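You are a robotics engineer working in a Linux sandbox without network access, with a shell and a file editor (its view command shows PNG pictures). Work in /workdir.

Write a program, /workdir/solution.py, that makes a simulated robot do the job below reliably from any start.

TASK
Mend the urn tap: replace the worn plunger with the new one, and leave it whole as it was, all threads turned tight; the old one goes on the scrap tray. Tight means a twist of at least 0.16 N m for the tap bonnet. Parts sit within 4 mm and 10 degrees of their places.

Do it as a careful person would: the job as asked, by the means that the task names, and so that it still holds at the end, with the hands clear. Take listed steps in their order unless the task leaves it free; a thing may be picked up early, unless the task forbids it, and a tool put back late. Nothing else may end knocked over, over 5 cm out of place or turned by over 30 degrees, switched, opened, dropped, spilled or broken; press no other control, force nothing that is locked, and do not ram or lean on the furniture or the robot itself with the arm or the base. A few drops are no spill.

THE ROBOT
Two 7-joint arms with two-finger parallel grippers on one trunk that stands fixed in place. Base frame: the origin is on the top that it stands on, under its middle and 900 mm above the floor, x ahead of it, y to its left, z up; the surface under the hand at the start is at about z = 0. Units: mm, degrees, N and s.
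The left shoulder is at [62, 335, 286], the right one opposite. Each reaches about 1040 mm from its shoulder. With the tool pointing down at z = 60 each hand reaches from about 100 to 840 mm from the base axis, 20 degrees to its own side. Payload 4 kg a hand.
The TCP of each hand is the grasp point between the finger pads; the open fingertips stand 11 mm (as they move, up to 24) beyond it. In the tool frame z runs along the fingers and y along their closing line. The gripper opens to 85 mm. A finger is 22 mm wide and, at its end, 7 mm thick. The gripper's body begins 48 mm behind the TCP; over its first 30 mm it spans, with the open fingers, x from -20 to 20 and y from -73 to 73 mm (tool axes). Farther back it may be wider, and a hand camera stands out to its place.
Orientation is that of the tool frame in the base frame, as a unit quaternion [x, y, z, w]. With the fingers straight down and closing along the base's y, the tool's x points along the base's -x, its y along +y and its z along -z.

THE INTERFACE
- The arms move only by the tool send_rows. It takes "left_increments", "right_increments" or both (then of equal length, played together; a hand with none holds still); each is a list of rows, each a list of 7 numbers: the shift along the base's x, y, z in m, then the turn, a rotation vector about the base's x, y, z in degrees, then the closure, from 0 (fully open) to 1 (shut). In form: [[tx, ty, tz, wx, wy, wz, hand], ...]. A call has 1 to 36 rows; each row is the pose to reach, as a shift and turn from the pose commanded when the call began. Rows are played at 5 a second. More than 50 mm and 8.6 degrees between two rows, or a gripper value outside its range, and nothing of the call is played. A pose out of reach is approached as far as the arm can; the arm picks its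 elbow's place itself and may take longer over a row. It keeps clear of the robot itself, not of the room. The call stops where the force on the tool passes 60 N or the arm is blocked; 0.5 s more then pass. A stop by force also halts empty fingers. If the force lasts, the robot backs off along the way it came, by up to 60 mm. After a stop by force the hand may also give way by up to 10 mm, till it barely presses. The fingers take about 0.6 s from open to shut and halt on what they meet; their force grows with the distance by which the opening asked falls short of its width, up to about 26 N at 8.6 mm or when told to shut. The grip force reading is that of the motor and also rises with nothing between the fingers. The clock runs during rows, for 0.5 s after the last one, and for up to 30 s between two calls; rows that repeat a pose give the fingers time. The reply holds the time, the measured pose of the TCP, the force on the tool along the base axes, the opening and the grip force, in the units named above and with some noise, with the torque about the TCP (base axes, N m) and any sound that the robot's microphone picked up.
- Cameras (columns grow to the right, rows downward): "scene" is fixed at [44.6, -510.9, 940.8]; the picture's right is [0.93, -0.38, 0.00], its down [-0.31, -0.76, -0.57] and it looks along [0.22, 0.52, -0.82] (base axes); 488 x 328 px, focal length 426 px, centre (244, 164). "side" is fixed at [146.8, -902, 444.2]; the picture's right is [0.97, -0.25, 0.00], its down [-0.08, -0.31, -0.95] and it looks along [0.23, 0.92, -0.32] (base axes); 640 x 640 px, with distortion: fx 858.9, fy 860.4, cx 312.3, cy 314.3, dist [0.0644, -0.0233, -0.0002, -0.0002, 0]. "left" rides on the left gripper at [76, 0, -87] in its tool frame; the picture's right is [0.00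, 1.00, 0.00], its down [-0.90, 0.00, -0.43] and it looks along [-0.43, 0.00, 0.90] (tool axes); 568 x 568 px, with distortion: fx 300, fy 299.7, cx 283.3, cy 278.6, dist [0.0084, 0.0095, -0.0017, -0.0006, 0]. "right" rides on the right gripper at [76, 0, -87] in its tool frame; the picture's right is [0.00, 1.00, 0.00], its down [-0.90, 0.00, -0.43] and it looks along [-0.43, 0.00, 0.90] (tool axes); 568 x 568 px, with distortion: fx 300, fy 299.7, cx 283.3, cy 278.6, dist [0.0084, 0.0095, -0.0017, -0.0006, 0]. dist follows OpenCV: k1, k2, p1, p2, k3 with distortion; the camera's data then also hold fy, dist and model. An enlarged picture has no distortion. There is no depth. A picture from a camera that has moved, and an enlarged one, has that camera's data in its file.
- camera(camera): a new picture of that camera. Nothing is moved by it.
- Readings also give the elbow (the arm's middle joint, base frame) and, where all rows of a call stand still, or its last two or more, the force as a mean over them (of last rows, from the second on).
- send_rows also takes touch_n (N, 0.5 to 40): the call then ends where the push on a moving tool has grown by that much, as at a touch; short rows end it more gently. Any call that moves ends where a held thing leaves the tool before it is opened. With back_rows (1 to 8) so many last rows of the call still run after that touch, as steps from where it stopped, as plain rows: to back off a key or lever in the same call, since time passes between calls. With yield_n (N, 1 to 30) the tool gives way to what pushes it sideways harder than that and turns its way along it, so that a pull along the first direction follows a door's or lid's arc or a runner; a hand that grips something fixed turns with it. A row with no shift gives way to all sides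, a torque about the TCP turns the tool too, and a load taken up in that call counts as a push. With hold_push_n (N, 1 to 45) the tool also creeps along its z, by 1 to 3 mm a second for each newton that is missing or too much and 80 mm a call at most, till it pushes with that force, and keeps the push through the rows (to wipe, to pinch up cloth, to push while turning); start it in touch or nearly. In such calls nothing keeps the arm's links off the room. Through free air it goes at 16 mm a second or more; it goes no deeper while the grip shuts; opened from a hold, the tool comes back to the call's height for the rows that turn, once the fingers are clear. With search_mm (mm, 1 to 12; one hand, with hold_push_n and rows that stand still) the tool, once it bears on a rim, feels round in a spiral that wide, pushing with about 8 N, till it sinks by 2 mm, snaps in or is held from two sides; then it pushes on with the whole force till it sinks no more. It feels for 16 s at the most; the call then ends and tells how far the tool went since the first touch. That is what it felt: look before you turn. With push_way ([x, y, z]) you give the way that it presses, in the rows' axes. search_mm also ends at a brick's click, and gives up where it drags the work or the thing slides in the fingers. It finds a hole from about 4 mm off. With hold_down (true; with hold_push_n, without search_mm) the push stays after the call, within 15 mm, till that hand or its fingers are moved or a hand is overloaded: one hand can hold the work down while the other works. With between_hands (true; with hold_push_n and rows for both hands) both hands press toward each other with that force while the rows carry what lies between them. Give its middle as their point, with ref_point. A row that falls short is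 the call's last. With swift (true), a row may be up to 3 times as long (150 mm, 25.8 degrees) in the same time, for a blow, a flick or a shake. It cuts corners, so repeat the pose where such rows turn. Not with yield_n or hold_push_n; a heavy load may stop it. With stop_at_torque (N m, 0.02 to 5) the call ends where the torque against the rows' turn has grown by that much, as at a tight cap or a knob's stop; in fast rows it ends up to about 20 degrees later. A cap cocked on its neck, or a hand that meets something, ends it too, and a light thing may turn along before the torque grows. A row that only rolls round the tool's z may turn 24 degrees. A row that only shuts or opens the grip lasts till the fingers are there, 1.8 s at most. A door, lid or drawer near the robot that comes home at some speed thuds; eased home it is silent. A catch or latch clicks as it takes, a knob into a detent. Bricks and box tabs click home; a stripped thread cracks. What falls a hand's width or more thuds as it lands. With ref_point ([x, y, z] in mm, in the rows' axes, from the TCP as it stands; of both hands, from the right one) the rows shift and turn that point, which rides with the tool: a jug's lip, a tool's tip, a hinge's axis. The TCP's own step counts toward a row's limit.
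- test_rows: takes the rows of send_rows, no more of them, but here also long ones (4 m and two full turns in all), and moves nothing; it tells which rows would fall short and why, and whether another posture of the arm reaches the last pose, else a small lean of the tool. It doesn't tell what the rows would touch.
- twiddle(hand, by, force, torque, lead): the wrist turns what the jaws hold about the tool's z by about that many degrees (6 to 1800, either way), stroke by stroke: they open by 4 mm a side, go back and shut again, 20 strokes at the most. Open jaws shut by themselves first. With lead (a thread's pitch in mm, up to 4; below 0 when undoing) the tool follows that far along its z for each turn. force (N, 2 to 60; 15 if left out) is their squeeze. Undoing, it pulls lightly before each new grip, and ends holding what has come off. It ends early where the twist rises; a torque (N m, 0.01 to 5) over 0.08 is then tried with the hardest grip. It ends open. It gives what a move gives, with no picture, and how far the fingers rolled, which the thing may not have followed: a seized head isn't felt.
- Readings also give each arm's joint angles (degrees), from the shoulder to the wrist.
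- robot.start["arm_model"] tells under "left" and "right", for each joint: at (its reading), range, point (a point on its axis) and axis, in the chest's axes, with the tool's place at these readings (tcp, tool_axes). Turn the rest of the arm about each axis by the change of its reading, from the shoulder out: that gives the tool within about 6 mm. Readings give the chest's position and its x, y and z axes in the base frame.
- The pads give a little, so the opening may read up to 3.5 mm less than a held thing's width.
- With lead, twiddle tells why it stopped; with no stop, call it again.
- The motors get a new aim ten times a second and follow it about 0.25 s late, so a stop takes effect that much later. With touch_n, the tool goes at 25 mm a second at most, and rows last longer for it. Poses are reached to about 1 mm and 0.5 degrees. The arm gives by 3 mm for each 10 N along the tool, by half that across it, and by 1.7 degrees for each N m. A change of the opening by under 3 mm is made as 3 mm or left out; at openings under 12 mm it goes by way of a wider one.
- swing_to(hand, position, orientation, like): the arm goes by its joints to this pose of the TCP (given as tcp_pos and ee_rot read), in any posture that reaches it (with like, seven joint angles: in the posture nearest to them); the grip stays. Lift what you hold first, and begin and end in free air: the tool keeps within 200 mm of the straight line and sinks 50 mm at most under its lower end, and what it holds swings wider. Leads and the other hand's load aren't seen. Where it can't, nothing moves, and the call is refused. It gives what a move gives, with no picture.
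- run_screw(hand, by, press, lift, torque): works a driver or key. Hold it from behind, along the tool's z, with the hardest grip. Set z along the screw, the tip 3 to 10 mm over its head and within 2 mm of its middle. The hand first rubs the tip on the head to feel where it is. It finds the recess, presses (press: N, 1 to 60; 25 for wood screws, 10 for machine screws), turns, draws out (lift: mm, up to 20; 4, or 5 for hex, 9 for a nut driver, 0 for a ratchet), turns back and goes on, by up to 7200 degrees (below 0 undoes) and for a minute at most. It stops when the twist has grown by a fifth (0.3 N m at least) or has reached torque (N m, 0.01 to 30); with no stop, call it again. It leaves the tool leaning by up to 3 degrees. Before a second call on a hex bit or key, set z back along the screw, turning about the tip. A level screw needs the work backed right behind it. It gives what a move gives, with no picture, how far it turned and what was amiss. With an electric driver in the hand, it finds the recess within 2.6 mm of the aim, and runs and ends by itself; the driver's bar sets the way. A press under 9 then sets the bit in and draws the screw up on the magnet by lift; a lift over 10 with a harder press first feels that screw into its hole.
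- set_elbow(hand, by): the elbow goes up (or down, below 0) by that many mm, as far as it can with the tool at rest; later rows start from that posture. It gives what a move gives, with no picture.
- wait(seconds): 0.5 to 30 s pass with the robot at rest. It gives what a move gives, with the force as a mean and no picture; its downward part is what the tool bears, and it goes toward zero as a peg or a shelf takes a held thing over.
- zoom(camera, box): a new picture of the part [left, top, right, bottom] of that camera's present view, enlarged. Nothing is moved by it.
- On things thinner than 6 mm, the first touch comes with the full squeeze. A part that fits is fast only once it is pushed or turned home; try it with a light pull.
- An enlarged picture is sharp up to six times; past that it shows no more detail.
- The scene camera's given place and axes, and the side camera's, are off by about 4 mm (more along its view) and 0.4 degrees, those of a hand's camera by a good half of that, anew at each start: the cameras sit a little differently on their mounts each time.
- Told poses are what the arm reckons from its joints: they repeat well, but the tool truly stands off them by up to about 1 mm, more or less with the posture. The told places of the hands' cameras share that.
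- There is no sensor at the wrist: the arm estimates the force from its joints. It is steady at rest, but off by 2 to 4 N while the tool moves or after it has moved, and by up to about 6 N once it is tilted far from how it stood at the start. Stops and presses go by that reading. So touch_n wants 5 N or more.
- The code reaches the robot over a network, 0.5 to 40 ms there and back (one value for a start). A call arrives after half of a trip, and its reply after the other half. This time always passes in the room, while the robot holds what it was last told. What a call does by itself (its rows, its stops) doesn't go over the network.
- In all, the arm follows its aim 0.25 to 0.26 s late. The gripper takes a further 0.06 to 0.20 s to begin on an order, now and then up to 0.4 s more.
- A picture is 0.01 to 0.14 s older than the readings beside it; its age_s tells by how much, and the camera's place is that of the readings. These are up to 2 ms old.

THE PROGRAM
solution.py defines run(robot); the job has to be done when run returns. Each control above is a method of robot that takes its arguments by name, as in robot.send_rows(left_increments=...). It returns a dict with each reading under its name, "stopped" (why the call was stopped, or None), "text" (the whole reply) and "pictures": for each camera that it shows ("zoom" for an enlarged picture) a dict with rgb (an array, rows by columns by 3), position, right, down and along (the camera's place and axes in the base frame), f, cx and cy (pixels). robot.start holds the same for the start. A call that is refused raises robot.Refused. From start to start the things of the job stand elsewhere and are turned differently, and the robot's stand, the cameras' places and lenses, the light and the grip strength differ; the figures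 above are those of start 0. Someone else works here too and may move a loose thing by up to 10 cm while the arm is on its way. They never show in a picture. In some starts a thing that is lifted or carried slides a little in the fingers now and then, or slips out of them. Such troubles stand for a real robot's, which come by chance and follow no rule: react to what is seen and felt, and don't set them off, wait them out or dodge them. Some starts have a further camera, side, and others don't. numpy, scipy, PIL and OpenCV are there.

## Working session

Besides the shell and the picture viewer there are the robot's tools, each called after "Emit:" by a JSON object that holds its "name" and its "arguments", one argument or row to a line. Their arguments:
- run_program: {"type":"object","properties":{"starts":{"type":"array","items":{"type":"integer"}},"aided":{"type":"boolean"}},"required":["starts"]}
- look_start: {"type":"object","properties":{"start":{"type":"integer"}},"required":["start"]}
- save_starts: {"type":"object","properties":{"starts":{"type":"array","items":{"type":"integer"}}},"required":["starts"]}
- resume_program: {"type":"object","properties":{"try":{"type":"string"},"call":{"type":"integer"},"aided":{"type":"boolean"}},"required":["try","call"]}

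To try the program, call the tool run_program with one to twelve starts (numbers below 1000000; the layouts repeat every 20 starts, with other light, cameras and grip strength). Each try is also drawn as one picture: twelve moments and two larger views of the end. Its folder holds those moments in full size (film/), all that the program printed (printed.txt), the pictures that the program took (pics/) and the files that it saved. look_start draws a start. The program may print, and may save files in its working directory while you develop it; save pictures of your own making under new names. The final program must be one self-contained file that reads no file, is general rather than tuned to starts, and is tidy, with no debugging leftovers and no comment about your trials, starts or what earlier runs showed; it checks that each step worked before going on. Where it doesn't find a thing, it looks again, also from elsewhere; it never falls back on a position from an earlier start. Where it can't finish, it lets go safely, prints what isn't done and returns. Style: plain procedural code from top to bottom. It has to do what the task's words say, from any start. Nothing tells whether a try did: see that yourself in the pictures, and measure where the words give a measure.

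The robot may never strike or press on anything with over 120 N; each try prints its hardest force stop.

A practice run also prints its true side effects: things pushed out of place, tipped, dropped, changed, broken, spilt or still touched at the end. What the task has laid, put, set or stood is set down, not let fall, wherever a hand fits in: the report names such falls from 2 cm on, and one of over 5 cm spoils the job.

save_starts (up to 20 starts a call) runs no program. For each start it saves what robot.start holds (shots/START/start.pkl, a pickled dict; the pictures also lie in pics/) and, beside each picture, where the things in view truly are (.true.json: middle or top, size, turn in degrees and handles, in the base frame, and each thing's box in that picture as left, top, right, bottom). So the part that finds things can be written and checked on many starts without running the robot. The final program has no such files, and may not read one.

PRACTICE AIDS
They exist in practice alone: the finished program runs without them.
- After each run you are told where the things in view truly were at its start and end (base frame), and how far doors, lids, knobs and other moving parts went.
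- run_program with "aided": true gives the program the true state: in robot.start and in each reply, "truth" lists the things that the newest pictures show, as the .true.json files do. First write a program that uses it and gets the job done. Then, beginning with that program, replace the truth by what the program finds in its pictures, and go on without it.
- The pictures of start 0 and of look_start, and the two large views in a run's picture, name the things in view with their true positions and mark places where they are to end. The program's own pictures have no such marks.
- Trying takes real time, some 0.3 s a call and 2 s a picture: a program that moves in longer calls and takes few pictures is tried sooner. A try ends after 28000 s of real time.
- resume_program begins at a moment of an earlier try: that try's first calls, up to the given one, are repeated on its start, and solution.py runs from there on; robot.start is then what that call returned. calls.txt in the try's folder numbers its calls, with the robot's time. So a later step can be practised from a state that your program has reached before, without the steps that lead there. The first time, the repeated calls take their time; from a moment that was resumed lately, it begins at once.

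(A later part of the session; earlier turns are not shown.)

```bash
cd /workdir && cat mk.sh && wc -l core.py && sed -n 1,430p core.py
```

```text
#!/bin/bash
# no argument: the clean program; else the clean program with these dev files appended
cat core.py "$@" > solution.py && python3 -m py_compile solution.py && wc -l core.py
1272 core.py
"""Mends the urn tap: takes out bonnet, spring and worn plunger, fits the new plunger and puts the tap together again.

Lengths are in mm and angles in degrees. A pose of the tool is (position, matrix of its axes).
The place of a round thing is (foot, axis), and a hold is such a place in the tool's frame.
"""
import itertools
import math
from types import SimpleNamespace

import cv2
import numpy as np
from scipy.optimize import least_squares
from scipy.spatial.transform import Rotation

UP = np.array([0.0, 0.0, 1.0])
SIDE = {'left': 1, 'right': -1}
UPPER_ARM = 421
FOREARM = 314.5
WRIST_LENGTH = 309.5
CAMERA_AT = np.array([76.0, 0.0, -87.0])
CAMERA_AXES = np.array([[0.0, 1.0, 0.0], [-0.9028, 0.0, -0.43], [-0.43, 0.0, 0.9028]])
VIEWPOINTS = [(330, 0, 380), (300, 170, 400), (300, -170, 400)]
CELL = 2.0
TABLE = np.stack(np.meshgrid(np.arange(0, 700, CELL), np.arange(-600, 600, CELL), [0.0], indexing='ij'), -1)[:, :, 0]
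THREAD_PITCH = 2.5
THREAD_LENGTH = 1080
THREAD_TOP = 97.5
STROKE = 170
TIGHTENING_TORQUE = 0.3
TRAY_FLOOR = 4
TAP_PLATE = 19
STANDING_UP = -40
LONGEST_SLIDE = 20
PUSH = 70
NUDGES = np.array([(0, 0, 0), (0, 0, 0), (1, 0, 0), (-1, 0, 0), (0, 1, 0), (0, -1, 0)])

# Upright cylinders (x, y, radius, top): the robot's own in the base frame, the tap's from its neck toward its bracket.
ROBOT_FIXTURES = [(0, 0, 80, 140), (0, 0, 45, 900), (62, 335, 85, 500), (62, -335, 85, 500)]
TAP_FIXTURES = ([(0, 0, 18, 95), (28, 0, 11, 90), (45, 0, 11, 90), (66, 0, 14, 97)]
                + [(58, y, 4, 100) for y in range(-24, 25, 8)]
                + [(x, y, 12, TAP_PLATE) for x in range(-33, 64, 16) for y in range(-56, 57, 16)])

# Measured from the foot along the axis. Tubes (inner radius, outer radius, from, to) are what hides other things;
# rings (radius, height) and flanks (radius, from, to) are the edges that pictures show; rough flanks are less exact.
# A part is gripped at the height grip, or lying at one of its waists, where it is width wide.
# In the tap its foot sits at the height seat.
PLUNGER = SimpleNamespace(
    tubes=[(0, 11.1, 4.2, 21.7), (0, 4.8, 21, 70.4), (0, 3.4, 70, 71.7)],
    rings=[(11.4, 4.2), (11.4, 22), (5.05, 70.6), (3.7, 72)], flanks=[(11.4, 4.2, 22), (5.05, 23, 70)],
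    radius=11.5, length=72, grip=69, waists=(42, 60), width=10, seat=66)
SHAPES = {
    'worn plunger': PLUNGER,
    'new plunger': PLUNGER,
    'spring': SimpleNamespace(
        tubes=[(0, 8.4, 0, 32.5)], rings=[(9.7, 1), (8.7, 2.5), (8.7, 33)], flanks=[(9.7, 1, 33)],
        radius=9.7, length=34, grip=39, waists=(21,), width=19.5, seat=88),
    'bonnet': SimpleNamespace(
        tubes=[(0, 20.7, 1, 52), (0, 16.7, 51, 55.7), (0, 5.5, 55, 90)],
        rings=[(21.3, 1), (21, 52), (17, 56)], flanks=[(21, 31, 52)], rough_flanks=[(21.4, 2, 30), (6, 60, 88)],
        radius=21.7, length=90, grip=50, waists=(38,), width=42, seat=90),
    'neck': SimpleNamespace(
        tubes=[(12.7, 15.7, 60, 98.5), (13.7, 15.7, 98, 99.7)],
        rings=[(16, 100), (13.4, 100), (12.4, 99), (12.3, 90.6)], flanks=[], radius=18, length=100, seat=0),
    'holder': SimpleNamespace(tubes=[(13, 18, 0, 14)], radius=18, length=14),
}

state = SimpleNamespace()


class Mishap(Exception):
    """A step did not work out, and may be tried again."""


class Unfinished(Exception):
    """The job cannot be finished."""


# Geometry

def unit(vectors):
    return vectors / np.maximum(np.linalg.norm(vectors, axis=-1, keepdims=True), 1e-9)


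def turn(rotation_vector):
    return Rotation.from_rotvec(rotation_vector, degrees=True).as_matrix()


def turn_between(first, second):
    return Rotation.from_matrix(second @ first.T).as_rotvec(degrees=True)


def wrap(angle, period=360):
    return (angle + period / 2) % period - period / 2


def apart(first, second):
    return np.linalg.norm(first[..., :2] - second[..., :2], axis=-1)


def at_height(point, height):
    return np.array([point[0], point[1], height], float)


def direction(heading, pitch=0):
    heading, pitch = math.radians(heading), math.radians(pitch)
    return np.array([math.cos(heading) * math.cos(pitch), math.sin(heading) * math.cos(pitch), math.sin(pitch)])


def azimuth(way):
    return math.degrees(math.atan2(way[1], way[0]))


def upright(axis):
    return axis[2] > 0.9


def middle_of(name):
    foot, axis = state.places[name]
    return foot + SHAPES[name].length / 2 * axis


def facing(heading):
    """The tool's axes with the fingers straight down and the camera toward the heading."""
    return turn(heading * UP) @ np.diag([1.0, -1.0, -1.0])


def heading_of(tool):
    return math.degrees(math.atan2(tool[0, 1], -tool[1, 1]))


def grid(reach, step):
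    ticks = np.arange(-reach, reach + 1e-6, step)
    return np.stack(np.meshgrid(ticks, ticks, [0.0]), -1).reshape(-1, 3)


def fingertip(gap):
    return math.sqrt(57.15 ** 2 - (gap / 2 - 5.3) ** 2) - 32.8


# Pictures

def project(pic, points):
    x, y, depth = np.moveaxis((points - pic['position']) @ pic['axes'].T, -1, 0)
    x, y = x / np.maximum(depth, 1), y / np.maximum(depth, 1)
    if 'dist' in pic:
        k1, k2, p1, p2, k3 = pic['dist']
        r2 = x * x + y * y
        gain = 1 + r2 * (k1 + r2 * (k2 + r2 * k3))
        x, y = x * gain + 2 * p1 * x * y + p2 * (r2 + 2 * x * x), y * gain + p1 * (r2 + 2 * y * y) + 2 * p2 * x * y
    return np.stack([pic['cx'] + pic['f'] * x, pic['cy'] + pic.get('fy', pic['f']) * y], -1)


def pixels_per_mm(pic, point):
    return pic['f'] / np.linalg.norm(point - pic['position'])


def sample(image, pixels):
    flat = pixels.reshape(-1, pixels.shape[-2], 2).astype(np.float32)
    values = cv2.remap(image, flat[..., 0], flat[..., 1], cv2.INTER_LINEAR, borderMode=cv2.BORDER_REPLICATE)
    return values.reshape(pixels.shape[:-1] + image.shape[2:])


def prepare(pic, hand, gap):
    """Adds the tool's pose to a hand camera's picture, and corrects the camera's place."""
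    shift, tilt = state.mounts[hand]
    tool = np.array([pic['right'], pic['down'], pic['along']]).T @ CAMERA_AXES
    tcp = pic['position'] - tool @ CAMERA_AT
    return dict(pic, tool=tool, tcp=tcp, gap=gap, position=tcp + tool @ (CAMERA_AT + shift),
                axes=CAMERA_AXES @ (tool @ turn(tilt)).T, log=np.log(pic['rgb'].astype(np.float32) + 25))


def look(robot, centre=None, reach=0):
    """A picture from the working hand: the whole view, or enlarged around a point."""
    note(robot.wait(seconds=0.5))
    hand, (position, tool) = state.hand, tool_pose()
    if centre is None:
        pic = robot.camera(camera=hand)['pictures'][hand]
    else:
        view = dict(robot.start['pictures'][hand], position=position + tool @ CAMERA_AT, axes=CAMERA_AXES @ tool.T)
        size = np.array(view['rgb'].shape[1::-1])
        depth = max((centre - view['position']) @ view['axes'][2], 1)
        half = int(np.clip(reach * view['f'] / depth, 48, size.min() / 2))
        middle = np.clip(project(view, centre), half, size - half).astype(int)
        pic = robot.zoom(camera=hand, box=np.r_[middle - half, middle + half].tolist())['pictures']['zoom']
    pic = prepare(pic, hand, reading('finger_gap'))
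    state.bias[hand] = pic['tcp'] - reading('tcp_pos')
    return pic


def is_red(rgb):
    red, green, blue = np.moveaxis(rgb.astype(float), -1, 0)
    return red > 1.8 * np.maximum(green, blue) + 10


def is_green(rgb):
    red, green, blue = np.moveaxis(rgb.astype(float), -1, 0)
    return green > 1.2 * np.maximum(red, blue) + 5


def is_orange(rgb):
    red, green, blue = np.moveaxis(rgb.astype(float), -1, 0)
    return (red > 1.3 * green + 5) & (green > 1.35 * blue + 5)


def in_tubes(name, foot, axis, points):
    along = (points - foot) @ axis
    off = np.linalg.norm(points - foot - along[..., None] * axis, axis=-1)
    return np.any([(off >= inner) & (off < outer) & (along > low) & (along < high)
                   for inner, outer, low, high in SHAPES[name].tubes], 0)


def in_view(pic, points):
    """Which points lie in the picture and not behind the gripper."""
    pixels = project(pic, points)
    shown = ((pixels > 3) & (pixels < np.array(pic['rgb'].shape[1::-1]) - 4)).all(-1)
    rays = unit(pic['position'] - points) @ pic['tool']
    lens, half, tip = (pic['position'] - pic['tcp']) @ pic['tool'], pic['gap'] / 2, fingertip(pic['gap'])
    ranges = np.linalg.norm(pic['position'] - points, axis=-1)
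    for distance in np.arange(60, 160, 3):
        x, y, z = np.moveaxis(lens - distance * rays, -1, 0)
        x, y = abs(x), abs(y)
        pads = (x < 12) & (y > half - 1.2) & (y < half + 14) & (z < tip + 1)
        links = (x < 21) & (y > half - 1.2) & (y < 75) & (z < tip - 36)
        body = (x < 38) & (y < 75) & (z < -47)
        shown &= ~((pads | links | body) & (distance < ranges))
    return shown


def outline(pic, name, foot, axis, spacing=1.0, alone=False):
    """The points of a thing's edges that the picture can show, their pixels, and the edges' normals there."""
    shape, towards = SHAPES[name], pic['position'] - foot
    front = towards - (towards @ axis) * axis
    distance, front = np.linalg.norm(front), unit(front)
    side = np.cross(axis, front)
    points, ways = [], []
    for radius, height in shape.rings:
        angles = np.linspace(0, 2 * np.pi, max(12, int(2 * np.pi * radius / spacing)), endpoint=False)
        angles = angles[abs(np.sin(angles)) * distance < 0.88 * np.linalg.norm(towards), None]
        points.append(foot + height * axis + radius * (np.cos(angles) * front + np.sin(angles) * side))
        ways.append(np.cos(angles) * side - np.sin(angles) * front)
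    for radius, low, high in shape.flanks + ([] if upright(axis) else vars(shape).get('rough_flanks', [])):
        heights = np.arange(low + 1, high, 1.5 * spacing)[:, None]
        for sign in (-1, 1) if distance > 1.3 * radius else ():
            out = radius / distance * front + sign * math.sqrt(1 - (radius / distance) ** 2) * side
            points.append(foot + heights * axis + radius * out)
            ways.append(np.tile(axis, (len(heights), 1)))
    points, ways = np.vstack(points), np.vstack(ways)
    rays = points[:, None] + unit(pic['position'] - points)[:, None] * np.geomspace(0.8, 130, 60)[:, None]
    shown = ~in_tubes(name, foot, axis, rays).any(1)
    if not alone:
        shown &= in_view(pic, points)
        for other in state.places.keys() - {name}:
            shown &= ~in_tubes(other, *state.places[other], rays).any(1)
    points, pixels = points[shown], project(pic, points[shown])
    return points, pixels, unit(project(pic, points + 0.1 * ways[shown]) - pixels)[:, ::-1] * [1, -1]


def canvas(pic, name, foot, axis):
    """The image in which a thing's edges are sought: a lying spring has none, but shows as a patch of fine stripes."""
    if name != 'spring' or upright(axis):
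        return 'log'
    if 'stripes' not in pic:
        grey, scale = pic['log'].mean(2), pixels_per_mm(pic, foot)
        fine = abs(cv2.GaussianBlur(grey, (0, 0), 0.4 * scale) - cv2.GaussianBlur(grey, (0, 0), 1.2 * scale))
        disc = cv2.getStructuringElement(cv2.MORPH_ELLIPSE, (int(9 * scale) | 1,) * 2)
        fine = cv2.morphologyEx(cv2.GaussianBlur(fine, (0, 0), 1.2 * scale), cv2.MORPH_OPEN, disc)
        pic['stripes'] = np.dstack([10 * np.clip(fine, 0.04, 0.08)] * 3)
    return 'stripes'


def edge_field(pic, layer, sigma):
    """The edges' normals in an image of a picture, with doubled angles, so that dark to light equals light to dark."""
    if (layer, sigma) not in pic:
        smooth = cv2.GaussianBlur(pic[layer], (0, 0), sigma)
        across, down = cv2.Sobel(smooth, -1, 1, 0, scale=sigma / 8), cv2.Sobel(smooth, -1, 0, 1, scale=sigma / 8)
        xx, yy, xy = (across * across).sum(2), (down * down).sum(2), (across * down).sum(2)
        pic[layer, sigma] = np.dstack([xx - yy, 2 * xy]) / (xx + yy + 0.03 ** 2)[..., None]
    return pic[layer, sigma]


def scan(pic, name, foot, axis, shifts, blur, alone=False):
    """For each shift of a thing, how well its outline runs along an enlarged picture's edges (up to 1)."""
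    points, _, normals = outline(pic, name, foot, axis, 3.0 if alone else 2.0, alone)
    if len(points) < 12:
        return np.zeros(len(shifts))
    field = edge_field(pic, canvas(pic, name, foot, axis), max(1, round(blur * pixels_per_mm(pic, foot))))
    unshifted = np.float32(pic['axes'] @ (points - pic['position']).T)
    x, y, depth = unshifted[:, None] + np.float32(pic['axes'] @ shifts.T)[..., None]
    f, cx, cy = np.float32([pic['f'], pic['cx'], pic['cy']])
    edges = cv2.remap(field, cx + f * x / depth, cy + f * y / depth, cv2.INTER_LINEAR)
    doubled = np.stack([normals[:, 0] ** 2 - normals[:, 1] ** 2, 2 * normals[:, 0] * normals[:, 1]], 1)
    return edges.reshape(len(shifts), -1) @ np.float32(doubled).ravel() / len(points)


def nearest_edges(image, pixels, normals, width):
    """How far along its normal the nearest strong edge lies from each pixel, and how strong it is."""
    steps = np.arange(-math.ceil(width) - 1, math.ceil(width) + 1.1, 0.5)
    lines, tangents = pixels[:, None] + steps[:, None] * normals[:, None], normals[:, None, ::-1] * [1, -1]
    profiles = np.mean([sample(image, lines + along * tangents) for along in (-3, -1.5, 0, 1.5, 3)], 0)
    slopes = np.linalg.norm(profiles[:, 2:] - profiles[:, :-2], axis=-1)
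    before, here, after = slopes[:, :-2], slopes[:, 1:-1], slopes[:, 2:]
    strengths = here * ((here >= before) & (here > after))
    offsets = steps[2:-2] + np.clip(0.25 * (before - after) / np.minimum(before - 2 * here + after, -1e-9), -0.25, 0.25)
    best = np.arange(len(pixels)), np.argmax(np.sqrt(strengths) * np.exp(-0.8 * (offsets / width) ** 2), 1)
    return offsets[best], strengths[best]


def fit(pic, name, foot, axis, spread, frame=np.eye(3)):
    """Moves a thing's outline onto the picture's edges; gives its place and the share of the outline that is seen.

    The spread is how far it is expected to be off: along the frame's three axes, then about them.
    """
    image, spread, half = cv2.GaussianBlur(pic['log'], (0, 0), 1.0), np.array(spread, float), SHAPES[name].length / 2
    first_middle, first_axis, change, share = foot + half * axis, axis, np.zeros(6), 0.0
    for width in (2.0, 1.2, 0.7, 0.5, 0.4):
        points, pixels, normals = outline(pic, name, foot, axis)
        if len(points) < 20:
            return foot, axis, 0.0
        scale = pic['f'] / np.linalg.norm(points - pic['position'], axis=1).mean()
        offsets, strengths = nearest_edges(image, pixels, normals, max(2.0, width * scale))
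        motions = list(frame.T) + [np.cross(np.radians(way), points - foot - half * axis) for way in frame.T]
        drifts = [((project(pic, points + 0.1 * motion) - pixels) * normals).sum(1) / 0.1 for motion in motions]
        slopes, noise, step = np.stack(drifts, 1) * spread, max(0.7, 0.25 * width * scale), np.zeros(6)
        for _ in range(6):
            weighted = slopes.T * np.minimum(strengths / 0.03, 1) / (noise ** 2 + (offsets - slopes @ step) ** 2) / 4
            step = np.linalg.solve(weighted @ slopes + np.eye(6), weighted @ offsets - change)
        change += step
        axis = turn(frame @ (change * spread)[3:]) @ first_axis
        foot = first_middle + frame @ (change * spread)[:3] - half * axis
        share = np.mean((abs(offsets - slopes @ step) < max(1.2, 0.3 * scale)) & (strengths > 0.012))
    return foot, axis, share


def patches(pic, colour, height, least, most):
    """The corners of whole patches of a colour, taken to lie at that height, with an area between least and most."""
    cells = TABLE + height * UP
    mask = colour(sample(pic['rgb'], project(pic, cells))) & in_view(pic, cells)
    outlines = cv2.findContours(cv2.morphologyEx(mask.astype(np.uint8), cv2.MORPH_CLOSE, np.ones((3, 3))),
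                                cv2.RETR_EXTERNAL, cv2.CHAIN_APPROX_SIMPLE)[0]
    boxes = [cv2.minAreaRect(TABLE[line[:, 0, 1], line[:, 0, 0], :2].astype(np.float32)) for line in outlines]
    found = [np.c_[cv2.boxPoints(box), [height] * 4] for box in boxes if least < box[1][0] * box[1][1] < most]
    return [corners for corners in found
            if in_view(pic, 0.55 * (corners + np.roll(corners, 1, 0)) - 0.1 * corners.mean(0)).all()]


def busy_cells(pic):
    """Which cells of the table show something else than its bare top, and which cells are seen at all."""
    smooth = cv2.GaussianBlur(pic['log'], (0, 0), 1.2)
    steep = np.hypot(cv2.Sobel(smooth, -1, 1, 0), cv2.Sobel(smooth, -1, 0, 1)).max(2) > 0.2
    busy = steep | is_green(pic['rgb']) | is_red(pic['rgb'])
    seen = in_view(pic, TABLE)
    return (sample(busy.astype(np.float32), project(pic, TABLE)) > 0.3) & seen, seen


# Moving the working hand

def note(reply):
    """Takes in the readings of a reply; a held part has moved with the tool, unless it has left the fingers."""
    heading = heading_of(tool_pose()[1])
    state.readings.update(reply)
    if state.held:
        name, (position, tool) = state.held, tool_pose()
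        state.places[name] = position + tool @ state.hold[0], tool @ state.hold[1]
        state.lever += wrap(heading_of(tool) - heading) if name == 'bonnet' else 0
        if reading('finger_gap') < 0.6 * SHAPES[name].width or 'left the tool' in (reply['stopped'] or ''):
            state.held = None
            raise Mishap('the %s is no longer in the fingers' % name)
    return reply


def reading(name):
    return np.array(state.readings[state.hand + '_' + name], float)


def tool_pose():
    return reading('tcp_pos') + state.bias[state.hand], Rotation.from_quat(reading('ee_rot')).as_matrix()


def shoulder(hand):
    return np.array([62.0, 335.0 * SIDE[hand], 286.0])


def bearing(hand, point):
    return azimuth(point - shoulder(hand))


def play(robot, poses, **options):
    """Leads the tool through the poses, one a row; False if it was stopped on the way."""
    for first in range(0, len(poses), 20):
        start, tool = tool_pose()
        rows = [[*(position - start) / 1000, *turn_between(tool, axes), 1 - state.opening / 85]
                for position, axes in poses[first:first + 20]]
        if note(robot.send_rows(**{state.hand + '_increments': np.array(rows).tolist()}, **options))['stopped']:
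            return False
    return True


def line(position, tool, step):
    """The poses on a straight way to a pose; the wrist turns the way round that keeps it within its range."""
    start, first = tool_pose()
    middle = bearing(state.hand, (start + position) / 2)
    spin = wrap(heading_of(tool) - middle) - wrap(heading_of(first) - middle)
    if abs(wrap(spin)) < 30:
        spin = wrap(spin)
    rest = turn_between(first, turn(-spin * UP) @ tool)
    count = math.ceil(max(np.linalg.norm(position - start) / step, math.hypot(spin, np.linalg.norm(rest)) / 7.5, 0.1))
    return [(start + share * (position - start), turn(share * spin * UP) @ turn(share * rest) @ first)
            for share in np.arange(1, count + 1) / count]


def move(robot, position, tool=None, step=35):
    """Goes straight through free air, and checks that the tool got there."""
    tool = tool_pose()[1] if tool is None else tool
    for _ in range(3):
        if not play(robot, line(position, tool, step)):
            raise Mishap('the hand was stopped on its way')
        if max(np.linalg.norm(position - tool_pose()[0]), np.linalg.norm(turn_between(tool, tool_pose()[1]))) < 3:
            return
    raise Mishap('the hand does not reach there')


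def feel(robot, position, force, step=4):
    """Goes slowly straight to a position; True if it met that much force before it got there."""
    return not play(robot, line(position, tool_pose()[1], step), touch_n=force)


def lift(robot, by):
    """Goes slowly straight up; what drags on the tool may keep it a little short."""
    position, tool = tool_pose()
    if not play(robot, line(position + by * UP, tool, 6)):
```

```bash
cd /workdir && sed -n 430,860p core.py
```

```text
    if not play(robot, line(position + by * UP, tool, 6)):
        raise Mishap('the hand was stopped as it lifted')


def set_fingers(robot, opening):
    state.opening = opening
    play(robot, [tool_pose()] * 2)


def cruise_height():
    """The height of the tool at which the fingers and what they hold pass over everything."""
    tops = [100] + [foot[2] + SHAPES[name].length for name, (foot, _) in state.places.items() if name != state.held]
    return max(tops) + 25 + (max(np.linalg.norm(state.hold[0]), 25) if state.held else 25)


def travel(robot, position, tool):
    """Goes up and across, and feels its way down again."""
    start, height = tool_pose()[0], cruise_height()
    if apart(start, position) > 30 or np.linalg.norm(turn_between(tool, tool_pose()[1])) > 10:
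        if start[2] < height - 2:
            move(robot, at_height(start, height), step=25)
        if position[2] < height - 2:
            move(robot, at_height(position, height), tool)
    if position[2] < min(height, tool_pose()[0][2]) - 15 and feel(robot, position, 15, step=5):
        raise Mishap('the hand met something on its way down')
    move(robot, position, tool)


def park(robot):
    aside = np.array([290.0, 590.0 * SIDE[state.hand], 380.0])
    travel(robot, aside, facing(bearing(state.hand, aside)))


def take_over(robot, hand):
    if hand != state.hand:
        park(robot)
        state.hand = hand


def straighten(robot):
    """Brings the working arm from wherever it is into a plain posture at its side."""
    side, (start, tool) = SIDE[state.hand], tool_pose()
    play(robot, line(at_height(start, max(start[2], 380)), tool, 35))
    play(robot, line(np.array([360, side * max(side * start[1], 250), 400]), tool, 35))
    note(robot.swing_to(hand=state.hand, position=[340, side * 400, 380], orientation=[1, 0, 0, 0],
                        like=[-13 * side, 0, 0, 100, 0, 80, 13 * side]))


def clear_arms(robot):
    """Straightens both arms, the outer one first, and leaves the work to the left one."""
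    for hand in sorted(SIDE, key=lambda hand: -SIDE[hand] * robot.start[hand + '_tcp_pos'][1]):
        state.hand = hand
        straighten(robot)
        if hand == 'right':
            park(robot)
    state.hand = 'left'


# Choosing grips and spots

def pose_for(hold, foot, axis, heading):
    """The tool's pose, about toward the heading, that brings a part held in this way to a place."""
    way = facing(heading) @ hold[1]
    across = np.cross(way, axis)
    tool = turn(unit(across) * math.degrees(math.atan2(np.linalg.norm(across), way @ axis))) @ facing(heading)
    return foot - tool @ hold[0], tool


def obstacles(name):
    """Upright cylinders (x, y, radius, top) around everything but the named part."""
    tap, axes = state.places['neck'][0], turn(state.bracket * UP)
    found = ROBOT_FIXTURES + [(*(tap + axes @ (x, y, 0))[:2], radius, top) for x, y, radius, top in TAP_FIXTURES]
    for other, (foot, axis) in state.places.items():
        for _, radius, low, high in SHAPES[other].tubes if other != name else ():
            for point in foot + np.linspace(low, high, 4)[:, None] * axis:
                found.append((*point[:2], radius, point[2] + radius * (1 - abs(axis[2]))))
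    for corners, height in state.trays.values():
        for first, second in zip(corners, np.roll(corners, 1, 0)):
            found += [(*point[:2], 3, height) for point in np.linspace(first, second, 20)]
    return np.array(found)


def hand_points(opening):
    """Points on the outside of the fingers, the gripper, its camera and the wrist, in the tool's frame."""
    half, tip = opening / 2, fingertip(opening)
    rings = [(11, half, tip), (11, half + 8, tip), (11, half + 14, 0), (20, half + 30, -15), (20, half + 32, -48),
             (38, 0, -50), (30, 45, -80), (35, 35, -130), (35, 35, -200), (40, 40, -300)]
    points = [(sx * x, sy * y, z) for x, y, z in rings for sx in (-1, 0, 1) for sy in (-1, 1)]
    return np.array(points + [(x, y, z) for x, z in ((60, -78), (98, -65), (105, -110)) for y in (-24, 0, 24)])


def opening_for(name, axis):
    return SHAPES[name].width + (20 if upright(axis) else 13)


def arm_points(hand, position, tool):
    """Points along the forearm and the wrist's link, with the elbow as high as it goes."""
    wrist = position - WRIST_LENGTH * tool[:, 2]
    span, way = np.linalg.norm(wrist - shoulder(hand)), unit(wrist - shoulder(hand))
    along = min((span ** 2 + UPPER_ARM ** 2 - FOREARM ** 2) / (2 * span), UPPER_ARM)
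    elbow = shoulder(hand) + along * way + math.sqrt(UPPER_ARM ** 2 - along ** 2) * unit(UP - way[2] * way)
    return np.linspace(elbow, wrist, 7), np.linspace(wrist, position, 7)[:4]


def reach_strain(hand, position, tool):
    """How near a pose is to the ends of the arm's joints, to the trunk and to the other arm."""
    elbow, wrist = arm_points(hand, position, tool)[0][[0, -1]]
    span, tilt = np.linalg.norm(wrist - shoulder(hand)), np.linalg.norm(tool[:2, 2])
    twist = abs(wrap(heading_of(tool) - bearing(hand, wrist)))
    bend = math.degrees(math.acos(unit(wrist - elbow) @ tool[:, 2]))
    short = max(0, 280 - span, span - 700, 3 * (bend - 98),
                130 + 130 * tilt - np.linalg.norm(wrist[:2]), 560 * tilt - 330 - SIDE[hand] * wrist[1])
    return short / 10 + 100 * (short > 25) + (twist / 90) ** 2 + 100 * (twist > 150 - 55 * tilt)


def strain(hand, pose, opening, around):
    """How awkward a pose and the way down to it are: under 10 is fine, over 100 is out of reach or collides."""
    position, tool = pose
    points, arm = position + hand_points(opening) @ tool.T, np.vstack(arm_points(hand, *pose))
    beside = apart(points[:, None], around) - around[:, 2]
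    room = np.maximum(beside, points[:, 2:] - around[:, 3]).min()
    hand_over_clutter = (apart(points[points[:, 2] < 300, None], state.clutter) < 25).any()
    arm_over_clutter = (apart(arm[(arm[:, 2] < 345) & (apart(arm, position) > 110), None], state.clutter) < 75).any()
    reach = max(reach_strain(hand, point, tool) for point in (position, at_height(position, max(position[2], 215))))
    tightness = max(0, 15 - room) / 2 + (room < -4) * (84 - 4 * room)
    return reach + tightness + 30 * hand_over_clutter + 200 * arm_over_clutter


def doubt():
    """A chance addition to a strain, which grows with each mishap so that another way gets its turn."""
    return 4 * state.mishaps * state.chance.random()


def best_pose(hand, name, hold, foot, axis, headings=range(0, 360, 15)):
    """The least awkward pose that has a part at a place, and its strain."""
    if not upright(axis):
        headings = [azimuth(axis) + (0 if hold[1][0] > 0 else 180)]
    poses, around = [pose_for(hold, foot, axis, heading) for heading in headings], obstacles(name)
    strains = [strain(hand, pose, opening_for(name, axis), around) + doubt() for pose in poses]
    return poses[int(np.argmin(strains))], min(strains)


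def lean_of(hold):
    return math.degrees(math.atan2(hold[1][0], -hold[1][2]))


def upright_hold(name, lean):
    axis = direction(0, lean - 90)
    return -SHAPES[name].grip * axis, axis


def lying_hold(name, lean, waist):
    """A hold on a lying part, with the fingers' lowest corner under its axis."""
    axis, up = direction(0, lean - 90), -np.sign(lean) * direction(0, lean)
    corner = np.array([-11 * np.sign(round(up[0], 3)), 0, fingertip(SHAPES[name].width)])
    return corner + max(7, SHAPES[name].radius - 7) * up - waist * axis, axis


def free_spots(name):
    """Bare spots on the table near the tap, with room for the hand around them; the best comes first."""
    room = CELL * cv2.distanceTransform(state.bare.astype(np.uint8), cv2.DIST_L2, 5)
    for other in state.places.keys() - {name}:
        room = np.minimum(room, apart(TABLE, middle_of(other)) - (75 if other == 'neck' else 45))
    for x, y, radius, _ in ROBOT_FIXTURES:
        room = np.minimum(room, apart(TABLE, np.array([x, y, 0])) - radius)
    merit = np.where(room > 35, np.minimum(room, 70) - 0.12 * apart(TABLE, state.places['neck'][0]), -np.inf)
    spots = []
    while len(spots) < 6 and merit.max() > -np.inf:
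        spots.append(TABLE.reshape(-1, 3)[merit.argmax()])
        merit[apart(TABLE, spots[-1]) < 70] = -np.inf
    if not spots:
        raise Mishap('there is no free spot for the %s' % name)
    return spots


def next_stop(goal, hold):
    """Where a part held in this way goes next: one that was lying is first stood up on the table."""
    return 'table' if goal == 'tap' and abs(lean_of(hold)) > 32 else goal


def seat_of(name):
    return at_height(state.places['neck'][0], SHAPES[name].seat)


def spots_for(name, stop):
    if stop == 'table':
        return free_spots(name)
    return [seat_of(name) if stop == 'tap' else at_height(state.trays['scrap'][0].mean(0), TRAY_FLOOR)]


def best_place(hand, name, hold, spots):
    """The best place on one of the spots, and its strain: upright if the hold allows, else ready to be stood up."""
    shape, options = SHAPES[name], []
    later = lying_hold(name, STANDING_UP, shape.waists[0])
    for rank, spot in enumerate(spots):
        if abs(lean_of(hold)) < 65:
            options.append(((spot, UP), 2 * rank + best_pose(hand, name, hold, spot, UP)[1]))
            continue
        for way in map(direction, range(0, 360, 20)):
            place = spot + shape.radius * UP - shape.length / 2 * way, way
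            cost = 2 * rank + best_pose(hand, name, hold, *place)[1]
            if cost < 100 and spot[2] == 0:
                cost += 15 + min(best_pose(other, name, later, *place)[1] for other in SIDE)
            options.append((place, cost))
    return min(options, key=lambda option: option[1])


def choose_grip(name, goal):
    """The hand and the hold that suit both where a part is and where it is to go."""
    if upright(state.places[name][1]):
        holds = [(upright_hold(name, lean), abs(lean) / 6) for lean in (0, -12, 12, -24, 24)]
    else:
        holds = [(lying_hold(name, lean, waist), waist / 20)
                 for lean in (STANDING_UP, -90, 90) for waist in SHAPES[name].waists]
    spots = spots_for(name, next_stop(goal, holds[0][0]))
    best, least = None, min(100 + 12 * state.mishaps, 160)
    for hand in SIDE:
        for hold, cost in holds:
            cost += best_pose(hand, name, hold, *state.places[name])[1] + (hand != state.hand) + doubt()
            if cost < least:
                cost += best_place(hand, name, hold, spots)[1]
            if cost < least:
                best, least = (hand, hold), cost
    if best is None:
        raise Mishap('no hand can get at the %s' % name)
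    return best


def room_around(name, points):
    """How far points lie from whatever would stop a lying part."""
    around = obstacles(name)
    walls = around[around[:, 3] > middle_of(name)[2] - SHAPES[name].radius / 2]
    return (apart(points[..., None, :], walls) - walls[:, 2]).min(-1)


def choose_push(name):
    """The hand, its pose behind a lying part's thick end and the stroke that bring the part to the most room."""
    (foot, axis), shape, around, options = state.places[name], SHAPES[name], obstacles(name), []
    thick, spine = foot + 15 * axis, np.linspace(foot, foot + shape.length * axis)
    leans = [0 * UP] + [25 * direction(heading) for heading in range(0, 360, 45)]
    for way in map(direction, range(0, 360, 15)):
        rooms = room_around(name, np.linspace(thick, thick + PUSH * way))
        if rooms.min() < min(rooms[0], shape.radius) - 2:
            continue
        behind = next(point for point in np.linspace(thick, thick - 150 * way, 150)
                      if apart(point, spine).min() > shape.radius + 15)
        stroke = thick + (PUSH - shape.radius - 10) * way - behind
        for hand, lean, twist in itertools.product(SIDE, leans, range(0, 360, 90)):
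            tool = turn(lean) @ facing(azimuth(way) + twist)
            position = behind + (7 - shape.radius) * UP - fingertip(0) * tool[:, 2]
            cost = max(strain(hand, (point, tool), 0, around) for point in np.linspace(position, position + stroke, 4))
            options.append((cost - min(rooms[-1], 60) / 3 + doubt() / 4, hand, (position, tool), stroke))
    if not options:
        raise Mishap('the %s is hemmed in' % name)
    return min(options, key=lambda option: option[0])[1:]


# Finding things

def in_tap(name):
    foot = state.places[name][0]
    return foot[2] > 55 and apart(foot, state.places['neck'][0]) < 6


def on_tray(tray, point):
    corners = state.trays[tray][0][:, :2].astype(np.float32)
    return cv2.pointPolygonTest(corners, point[:2].tolist(), False) > 0


def relocate(name, foot, axis):
    """Notes a thing's new place; what stands on the same axis has moved with it."""
    old = state.places[name][0]
    for other, place in state.places.items():
        if other != name and other != state.held and apart(place[0], old) < 5:
            state.places[other] = place[0] + at_height(foot - old, 0), place[1]
    state.places[name] = foot, axis


def match(pic, name, reach, depth):
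    """Fits an upright thing into a picture, within reach of its place; gives its foot, or None if it is not there."""
    foot, before, step = state.places[name][0], dict(state.places), float(np.clip(reach / 30, 0.5, 1.5))
    shifts = grid(reach, step)
    scores = scan(pic, name, foot, UP, shifts, step)
    relocate(name, foot + shifts[scores.argmax()], UP)
    foot, _, share = fit(pic, name, *state.places[name], [2, 2, depth, 0.1, 0.1, 0.1])
    state.places = before
    return foot if share + scores.max() > 1.0 else None


def sight(robot, name, reach=8, depth=0.2):
    """Looks for a thing within reach of its last place and corrects that; False if it is not there."""
    shape, (foot, axis) = SHAPES[name], state.places[name]
    heights = [height for _, height in shape.rings]
    extent = shape.radius + reach + (0.5 - 0.3 * axis[2]) * shape.length
    pic = look(robot, foot + (min(heights) + max(heights)) / 2 * axis, extent)
    if not upright(axis):
        score, foot, axis = refine([pic], name, middle_of(name), axis)
        if score > 0.35:
            state.places[name] = foot, axis
        return score > 0.35
    seen = match(pic, name, reach, depth)
    if seen is not None:
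        relocate(name, at_height(seen, foot[2]), UP)
    return seen is not None


def match_in_hand(pic, name, foot, axis, sway):
    """Fits a held part into a picture; it may have slid, and less likely shifted or swung on the pads by up to sway."""
    closing, pads, found = pic['tool'][:, 1], pic['tcp'] + 10 * pic['tool'][:, 2], []
    aside, slide = np.mgrid[-sway:sway + 1, -25:25:0.5].reshape(2, -1)
    shifts = np.outer(aside, np.cross(closing, UP)) + np.outer(slide, UP)
    for swing in np.arange(-1.5 * sway, 1.5 * sway + 1):
        swung, way = pads + turn(3 * swing * closing) @ (foot - pads), turn(3 * swing * closing) @ axis
        scores = scan(pic, name, swung, way, shifts, 0.6) - 0.004 * abs(slide) - 0.06 * np.sqrt(abs(aside) + abs(swing))
        found.append((scores.max(), swung + shifts[scores.argmax()], way))
    _, foot, axis = max(found, key=lambda guess: guess[0])
    return fit(pic, name, foot, axis, [0.5, 0.4, 2, 0.3, 1.5, 0.1], pic['tool'])


def sight_in_hand(robot, sway=8):
    """Measures how the part sits in the fingers; False if that is not clear.

    The spring, whose coils all look alike, is left to touch.
    """
    name = state.held
    if name == 'spring':
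        return True
    pic = look(robot, middle_of(name), SHAPES[name].radius + 0.4 * SHAPES[name].length + 10)
    foot, axis, share = match_in_hand(pic, name, *state.places[name], sway)
    if share > 0.5:
        state.places[name] = foot, axis
        state.hold = (foot - pic['tcp']) @ pic['tool'], axis @ pic['tool']
    return share > 0.7


def over_scrap_tray(robot, name):
    """Whether the tray's red floor shows all around a part."""
    pic, cells = look(robot), at_height(middle_of(name), TRAY_FLOOR) + grid(40, 2)
    rays = np.linspace(cells, pic['position'], 100)
    shown = in_view(pic, cells) & ~in_tubes(name, *state.places[name], rays).any(0)
    return (is_red(sample(pic['rgb'], project(pic, cells))) & shown).sum() > 0.8 * shown.sum()


def survey(robot, viewpoint):
    """Takes in the trays, the bare table and whatever else stands on it, from above."""
    travel(robot, np.array(viewpoint, float), facing(0))
    pic = look(robot)
    for tray, colour, height, area in (('scrap', is_red, 30, 130 * 140), ('spares', is_green, 18, 120 * 100)):
        for corners in patches(pic, colour, height / 2, 0.8 * area, 1.5 * area):
            state.trays[tray] = corners, height
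    state.busy, seen = busy_cells(pic)
    state.bare = seen & ~state.busy
    return pic


def note_clutter():
    """Marks what was seen far from the things of the job as something of unknown height."""
    known = [middle_of(name) for name in state.places] + [corners.mean(0) for corners, _ in state.trays.values()]
    cells = TABLE[::10, ::10][cv2.blur(state.busy.astype(np.float32), (10, 10))[::10, ::10] > 0.15]
    state.clutter = cells[apart(cells[:, None], np.array(known)).min(1) > 135]


def find_things(robot):
    """Finds the tap by its bonnet's red lever, the scrap tray, and the new plunger on the spares tray."""
    state.places = {}
    for viewpoint in VIEWPOINTS:
        pic = survey(robot, viewpoint)
        levers = [corners.mean(0) for corners in patches(pic, is_red, 168, 80, 1200)]
        for lever in sorted(levers, key=np.linalg.norm):
            if 'bonnet' not in state.places:
                state.places['bonnet'] = at_height(lever, SHAPES['bonnet'].seat), UP
                if not sight(robot, 'bonnet', 15, depth=4):
                    del state.places['bonnet']
        if 'spares' in state.trays and 'holder' not in state.places:
            middle = at_height(state.trays['spares'][0].mean(0), TRAY_FLOOR)
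            state.places['holder'] = state.places['new plunger'] = middle, UP
            if not sight(robot, 'new plunger', 40, depth=4):
                del state.places['holder'], state.places['new plunger']
        if {'bonnet', 'scrap', 'spares'} <= {*state.places, *state.trays} and 'holder' in state.places:
            break
    if not {'bonnet', 'scrap'} <= {*state.places, *state.trays}:
        raise Mishap('the tap or the scrap tray is not to be seen')
    for name, height in (('neck', 0), ('worn plunger', PLUNGER.seat), ('spring', SHAPES['spring'].seat)):
        state.places[name] = at_height(state.places['bonnet'][0], height), UP
    if 'new plunger' not in state.places:
        near = state.trays['spares'][0].mean(0) if 'spares' in state.trays else middle_of('neck')
        state.places['new plunger'] = at_height(near, TRAY_FLOOR), UP
        search(robot, 'new plunger')
    note_clutter()


def best_shift(pics, name, middle, axis, shifts, blur):
    """The shift at which a part agrees best with several pictures, away from the other parts: (score, middle, axis)."""
    foot = middle - SHAPES[name].length / 2 * axis
    scores = np.mean([scan(pic, name, foot, axis, shifts, blur, alone=True) for pic in pics], 0)
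    for other in state.places.keys() - {name, 'neck', 'holder'}:
        if not in_tap(other) and other != state.held:
            scores *= apart(middle + shifts, middle_of(other)) > 18
    return scores.max() - (0 if upright(axis) else 0.1 * abs(axis[2])), middle + shifts[scores.argmax()], axis


def guesses(pics, name, centre):
    """The likeliest ways in which a part lies, leans or stands around a point."""
    shape, found = SHAPES[name], []
    for heading in np.arange(0, 360, 7.5) if name != 'neck' else ():
        for rise, pitch in ((0, -4), (TAP_PLATE, -4), (10, -25), (10, 20)):
            middle = at_height(centre, shape.radius + rise)
            found.append(best_shift(pics, name, middle, direction(heading, pitch), grid(130, 2.5), 1.3))
    for spot in centre + grid(104, 52):
        for floor in (2, TAP_PLATE, 66, 79, 92) if name != 'neck' else (0,):
            found.append(best_shift(pics, name, at_height(spot, floor + shape.length / 2), UP, grid(26, 2), 1.3))
    distinct = []
    for _, middle, axis in sorted(found, key=lambda guess: -guess[0]):
        if all(np.linalg.norm(middle - other) > 12 or axis @ way < 0.9 for other, way in distinct):
            distinct.append((middle, axis))
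    return distinct[:12]


def refine(pics, name, middle, axis):
    """Improves a guess in ever smaller steps, with several pictures also in height and slope: (score, foot, axis)."""
    levels, dips = (range(-3, 4), (-4.5, 0, 4.5)) if len(pics) > 1 else ([0], [0])
    for step, blur in ((2, 1.3), (1, 0.8), (0.5, 0.8)):
        shifts = np.vstack([grid(3 * step, step) + level * step * UP for level in levels])
        heading, pitch = azimuth(axis), math.degrees(math.asin(axis[2]))
        axes = [direction(heading + step * swing, pitch + step * dip) for swing in (-3, 0, 3) for dip in dips]
        found = [best_shift(pics, name, middle, way, shifts, blur) for way in ([UP] if upright(axis) else axes)]
        score, middle, axis = max(found, key=lambda guess: guess[0])
    foot = middle - SHAPES[name].length / 2 * axis
    if 'plunger' in name and foot[2] < 55:
        orange = np.mean([is_orange(sample(pic['rgb'], project(pic, foot + 16 * axis + grid(8, 2)))) for pic in pics])
        score *= (orange > 0.12) == (name == 'worn plunger')
```

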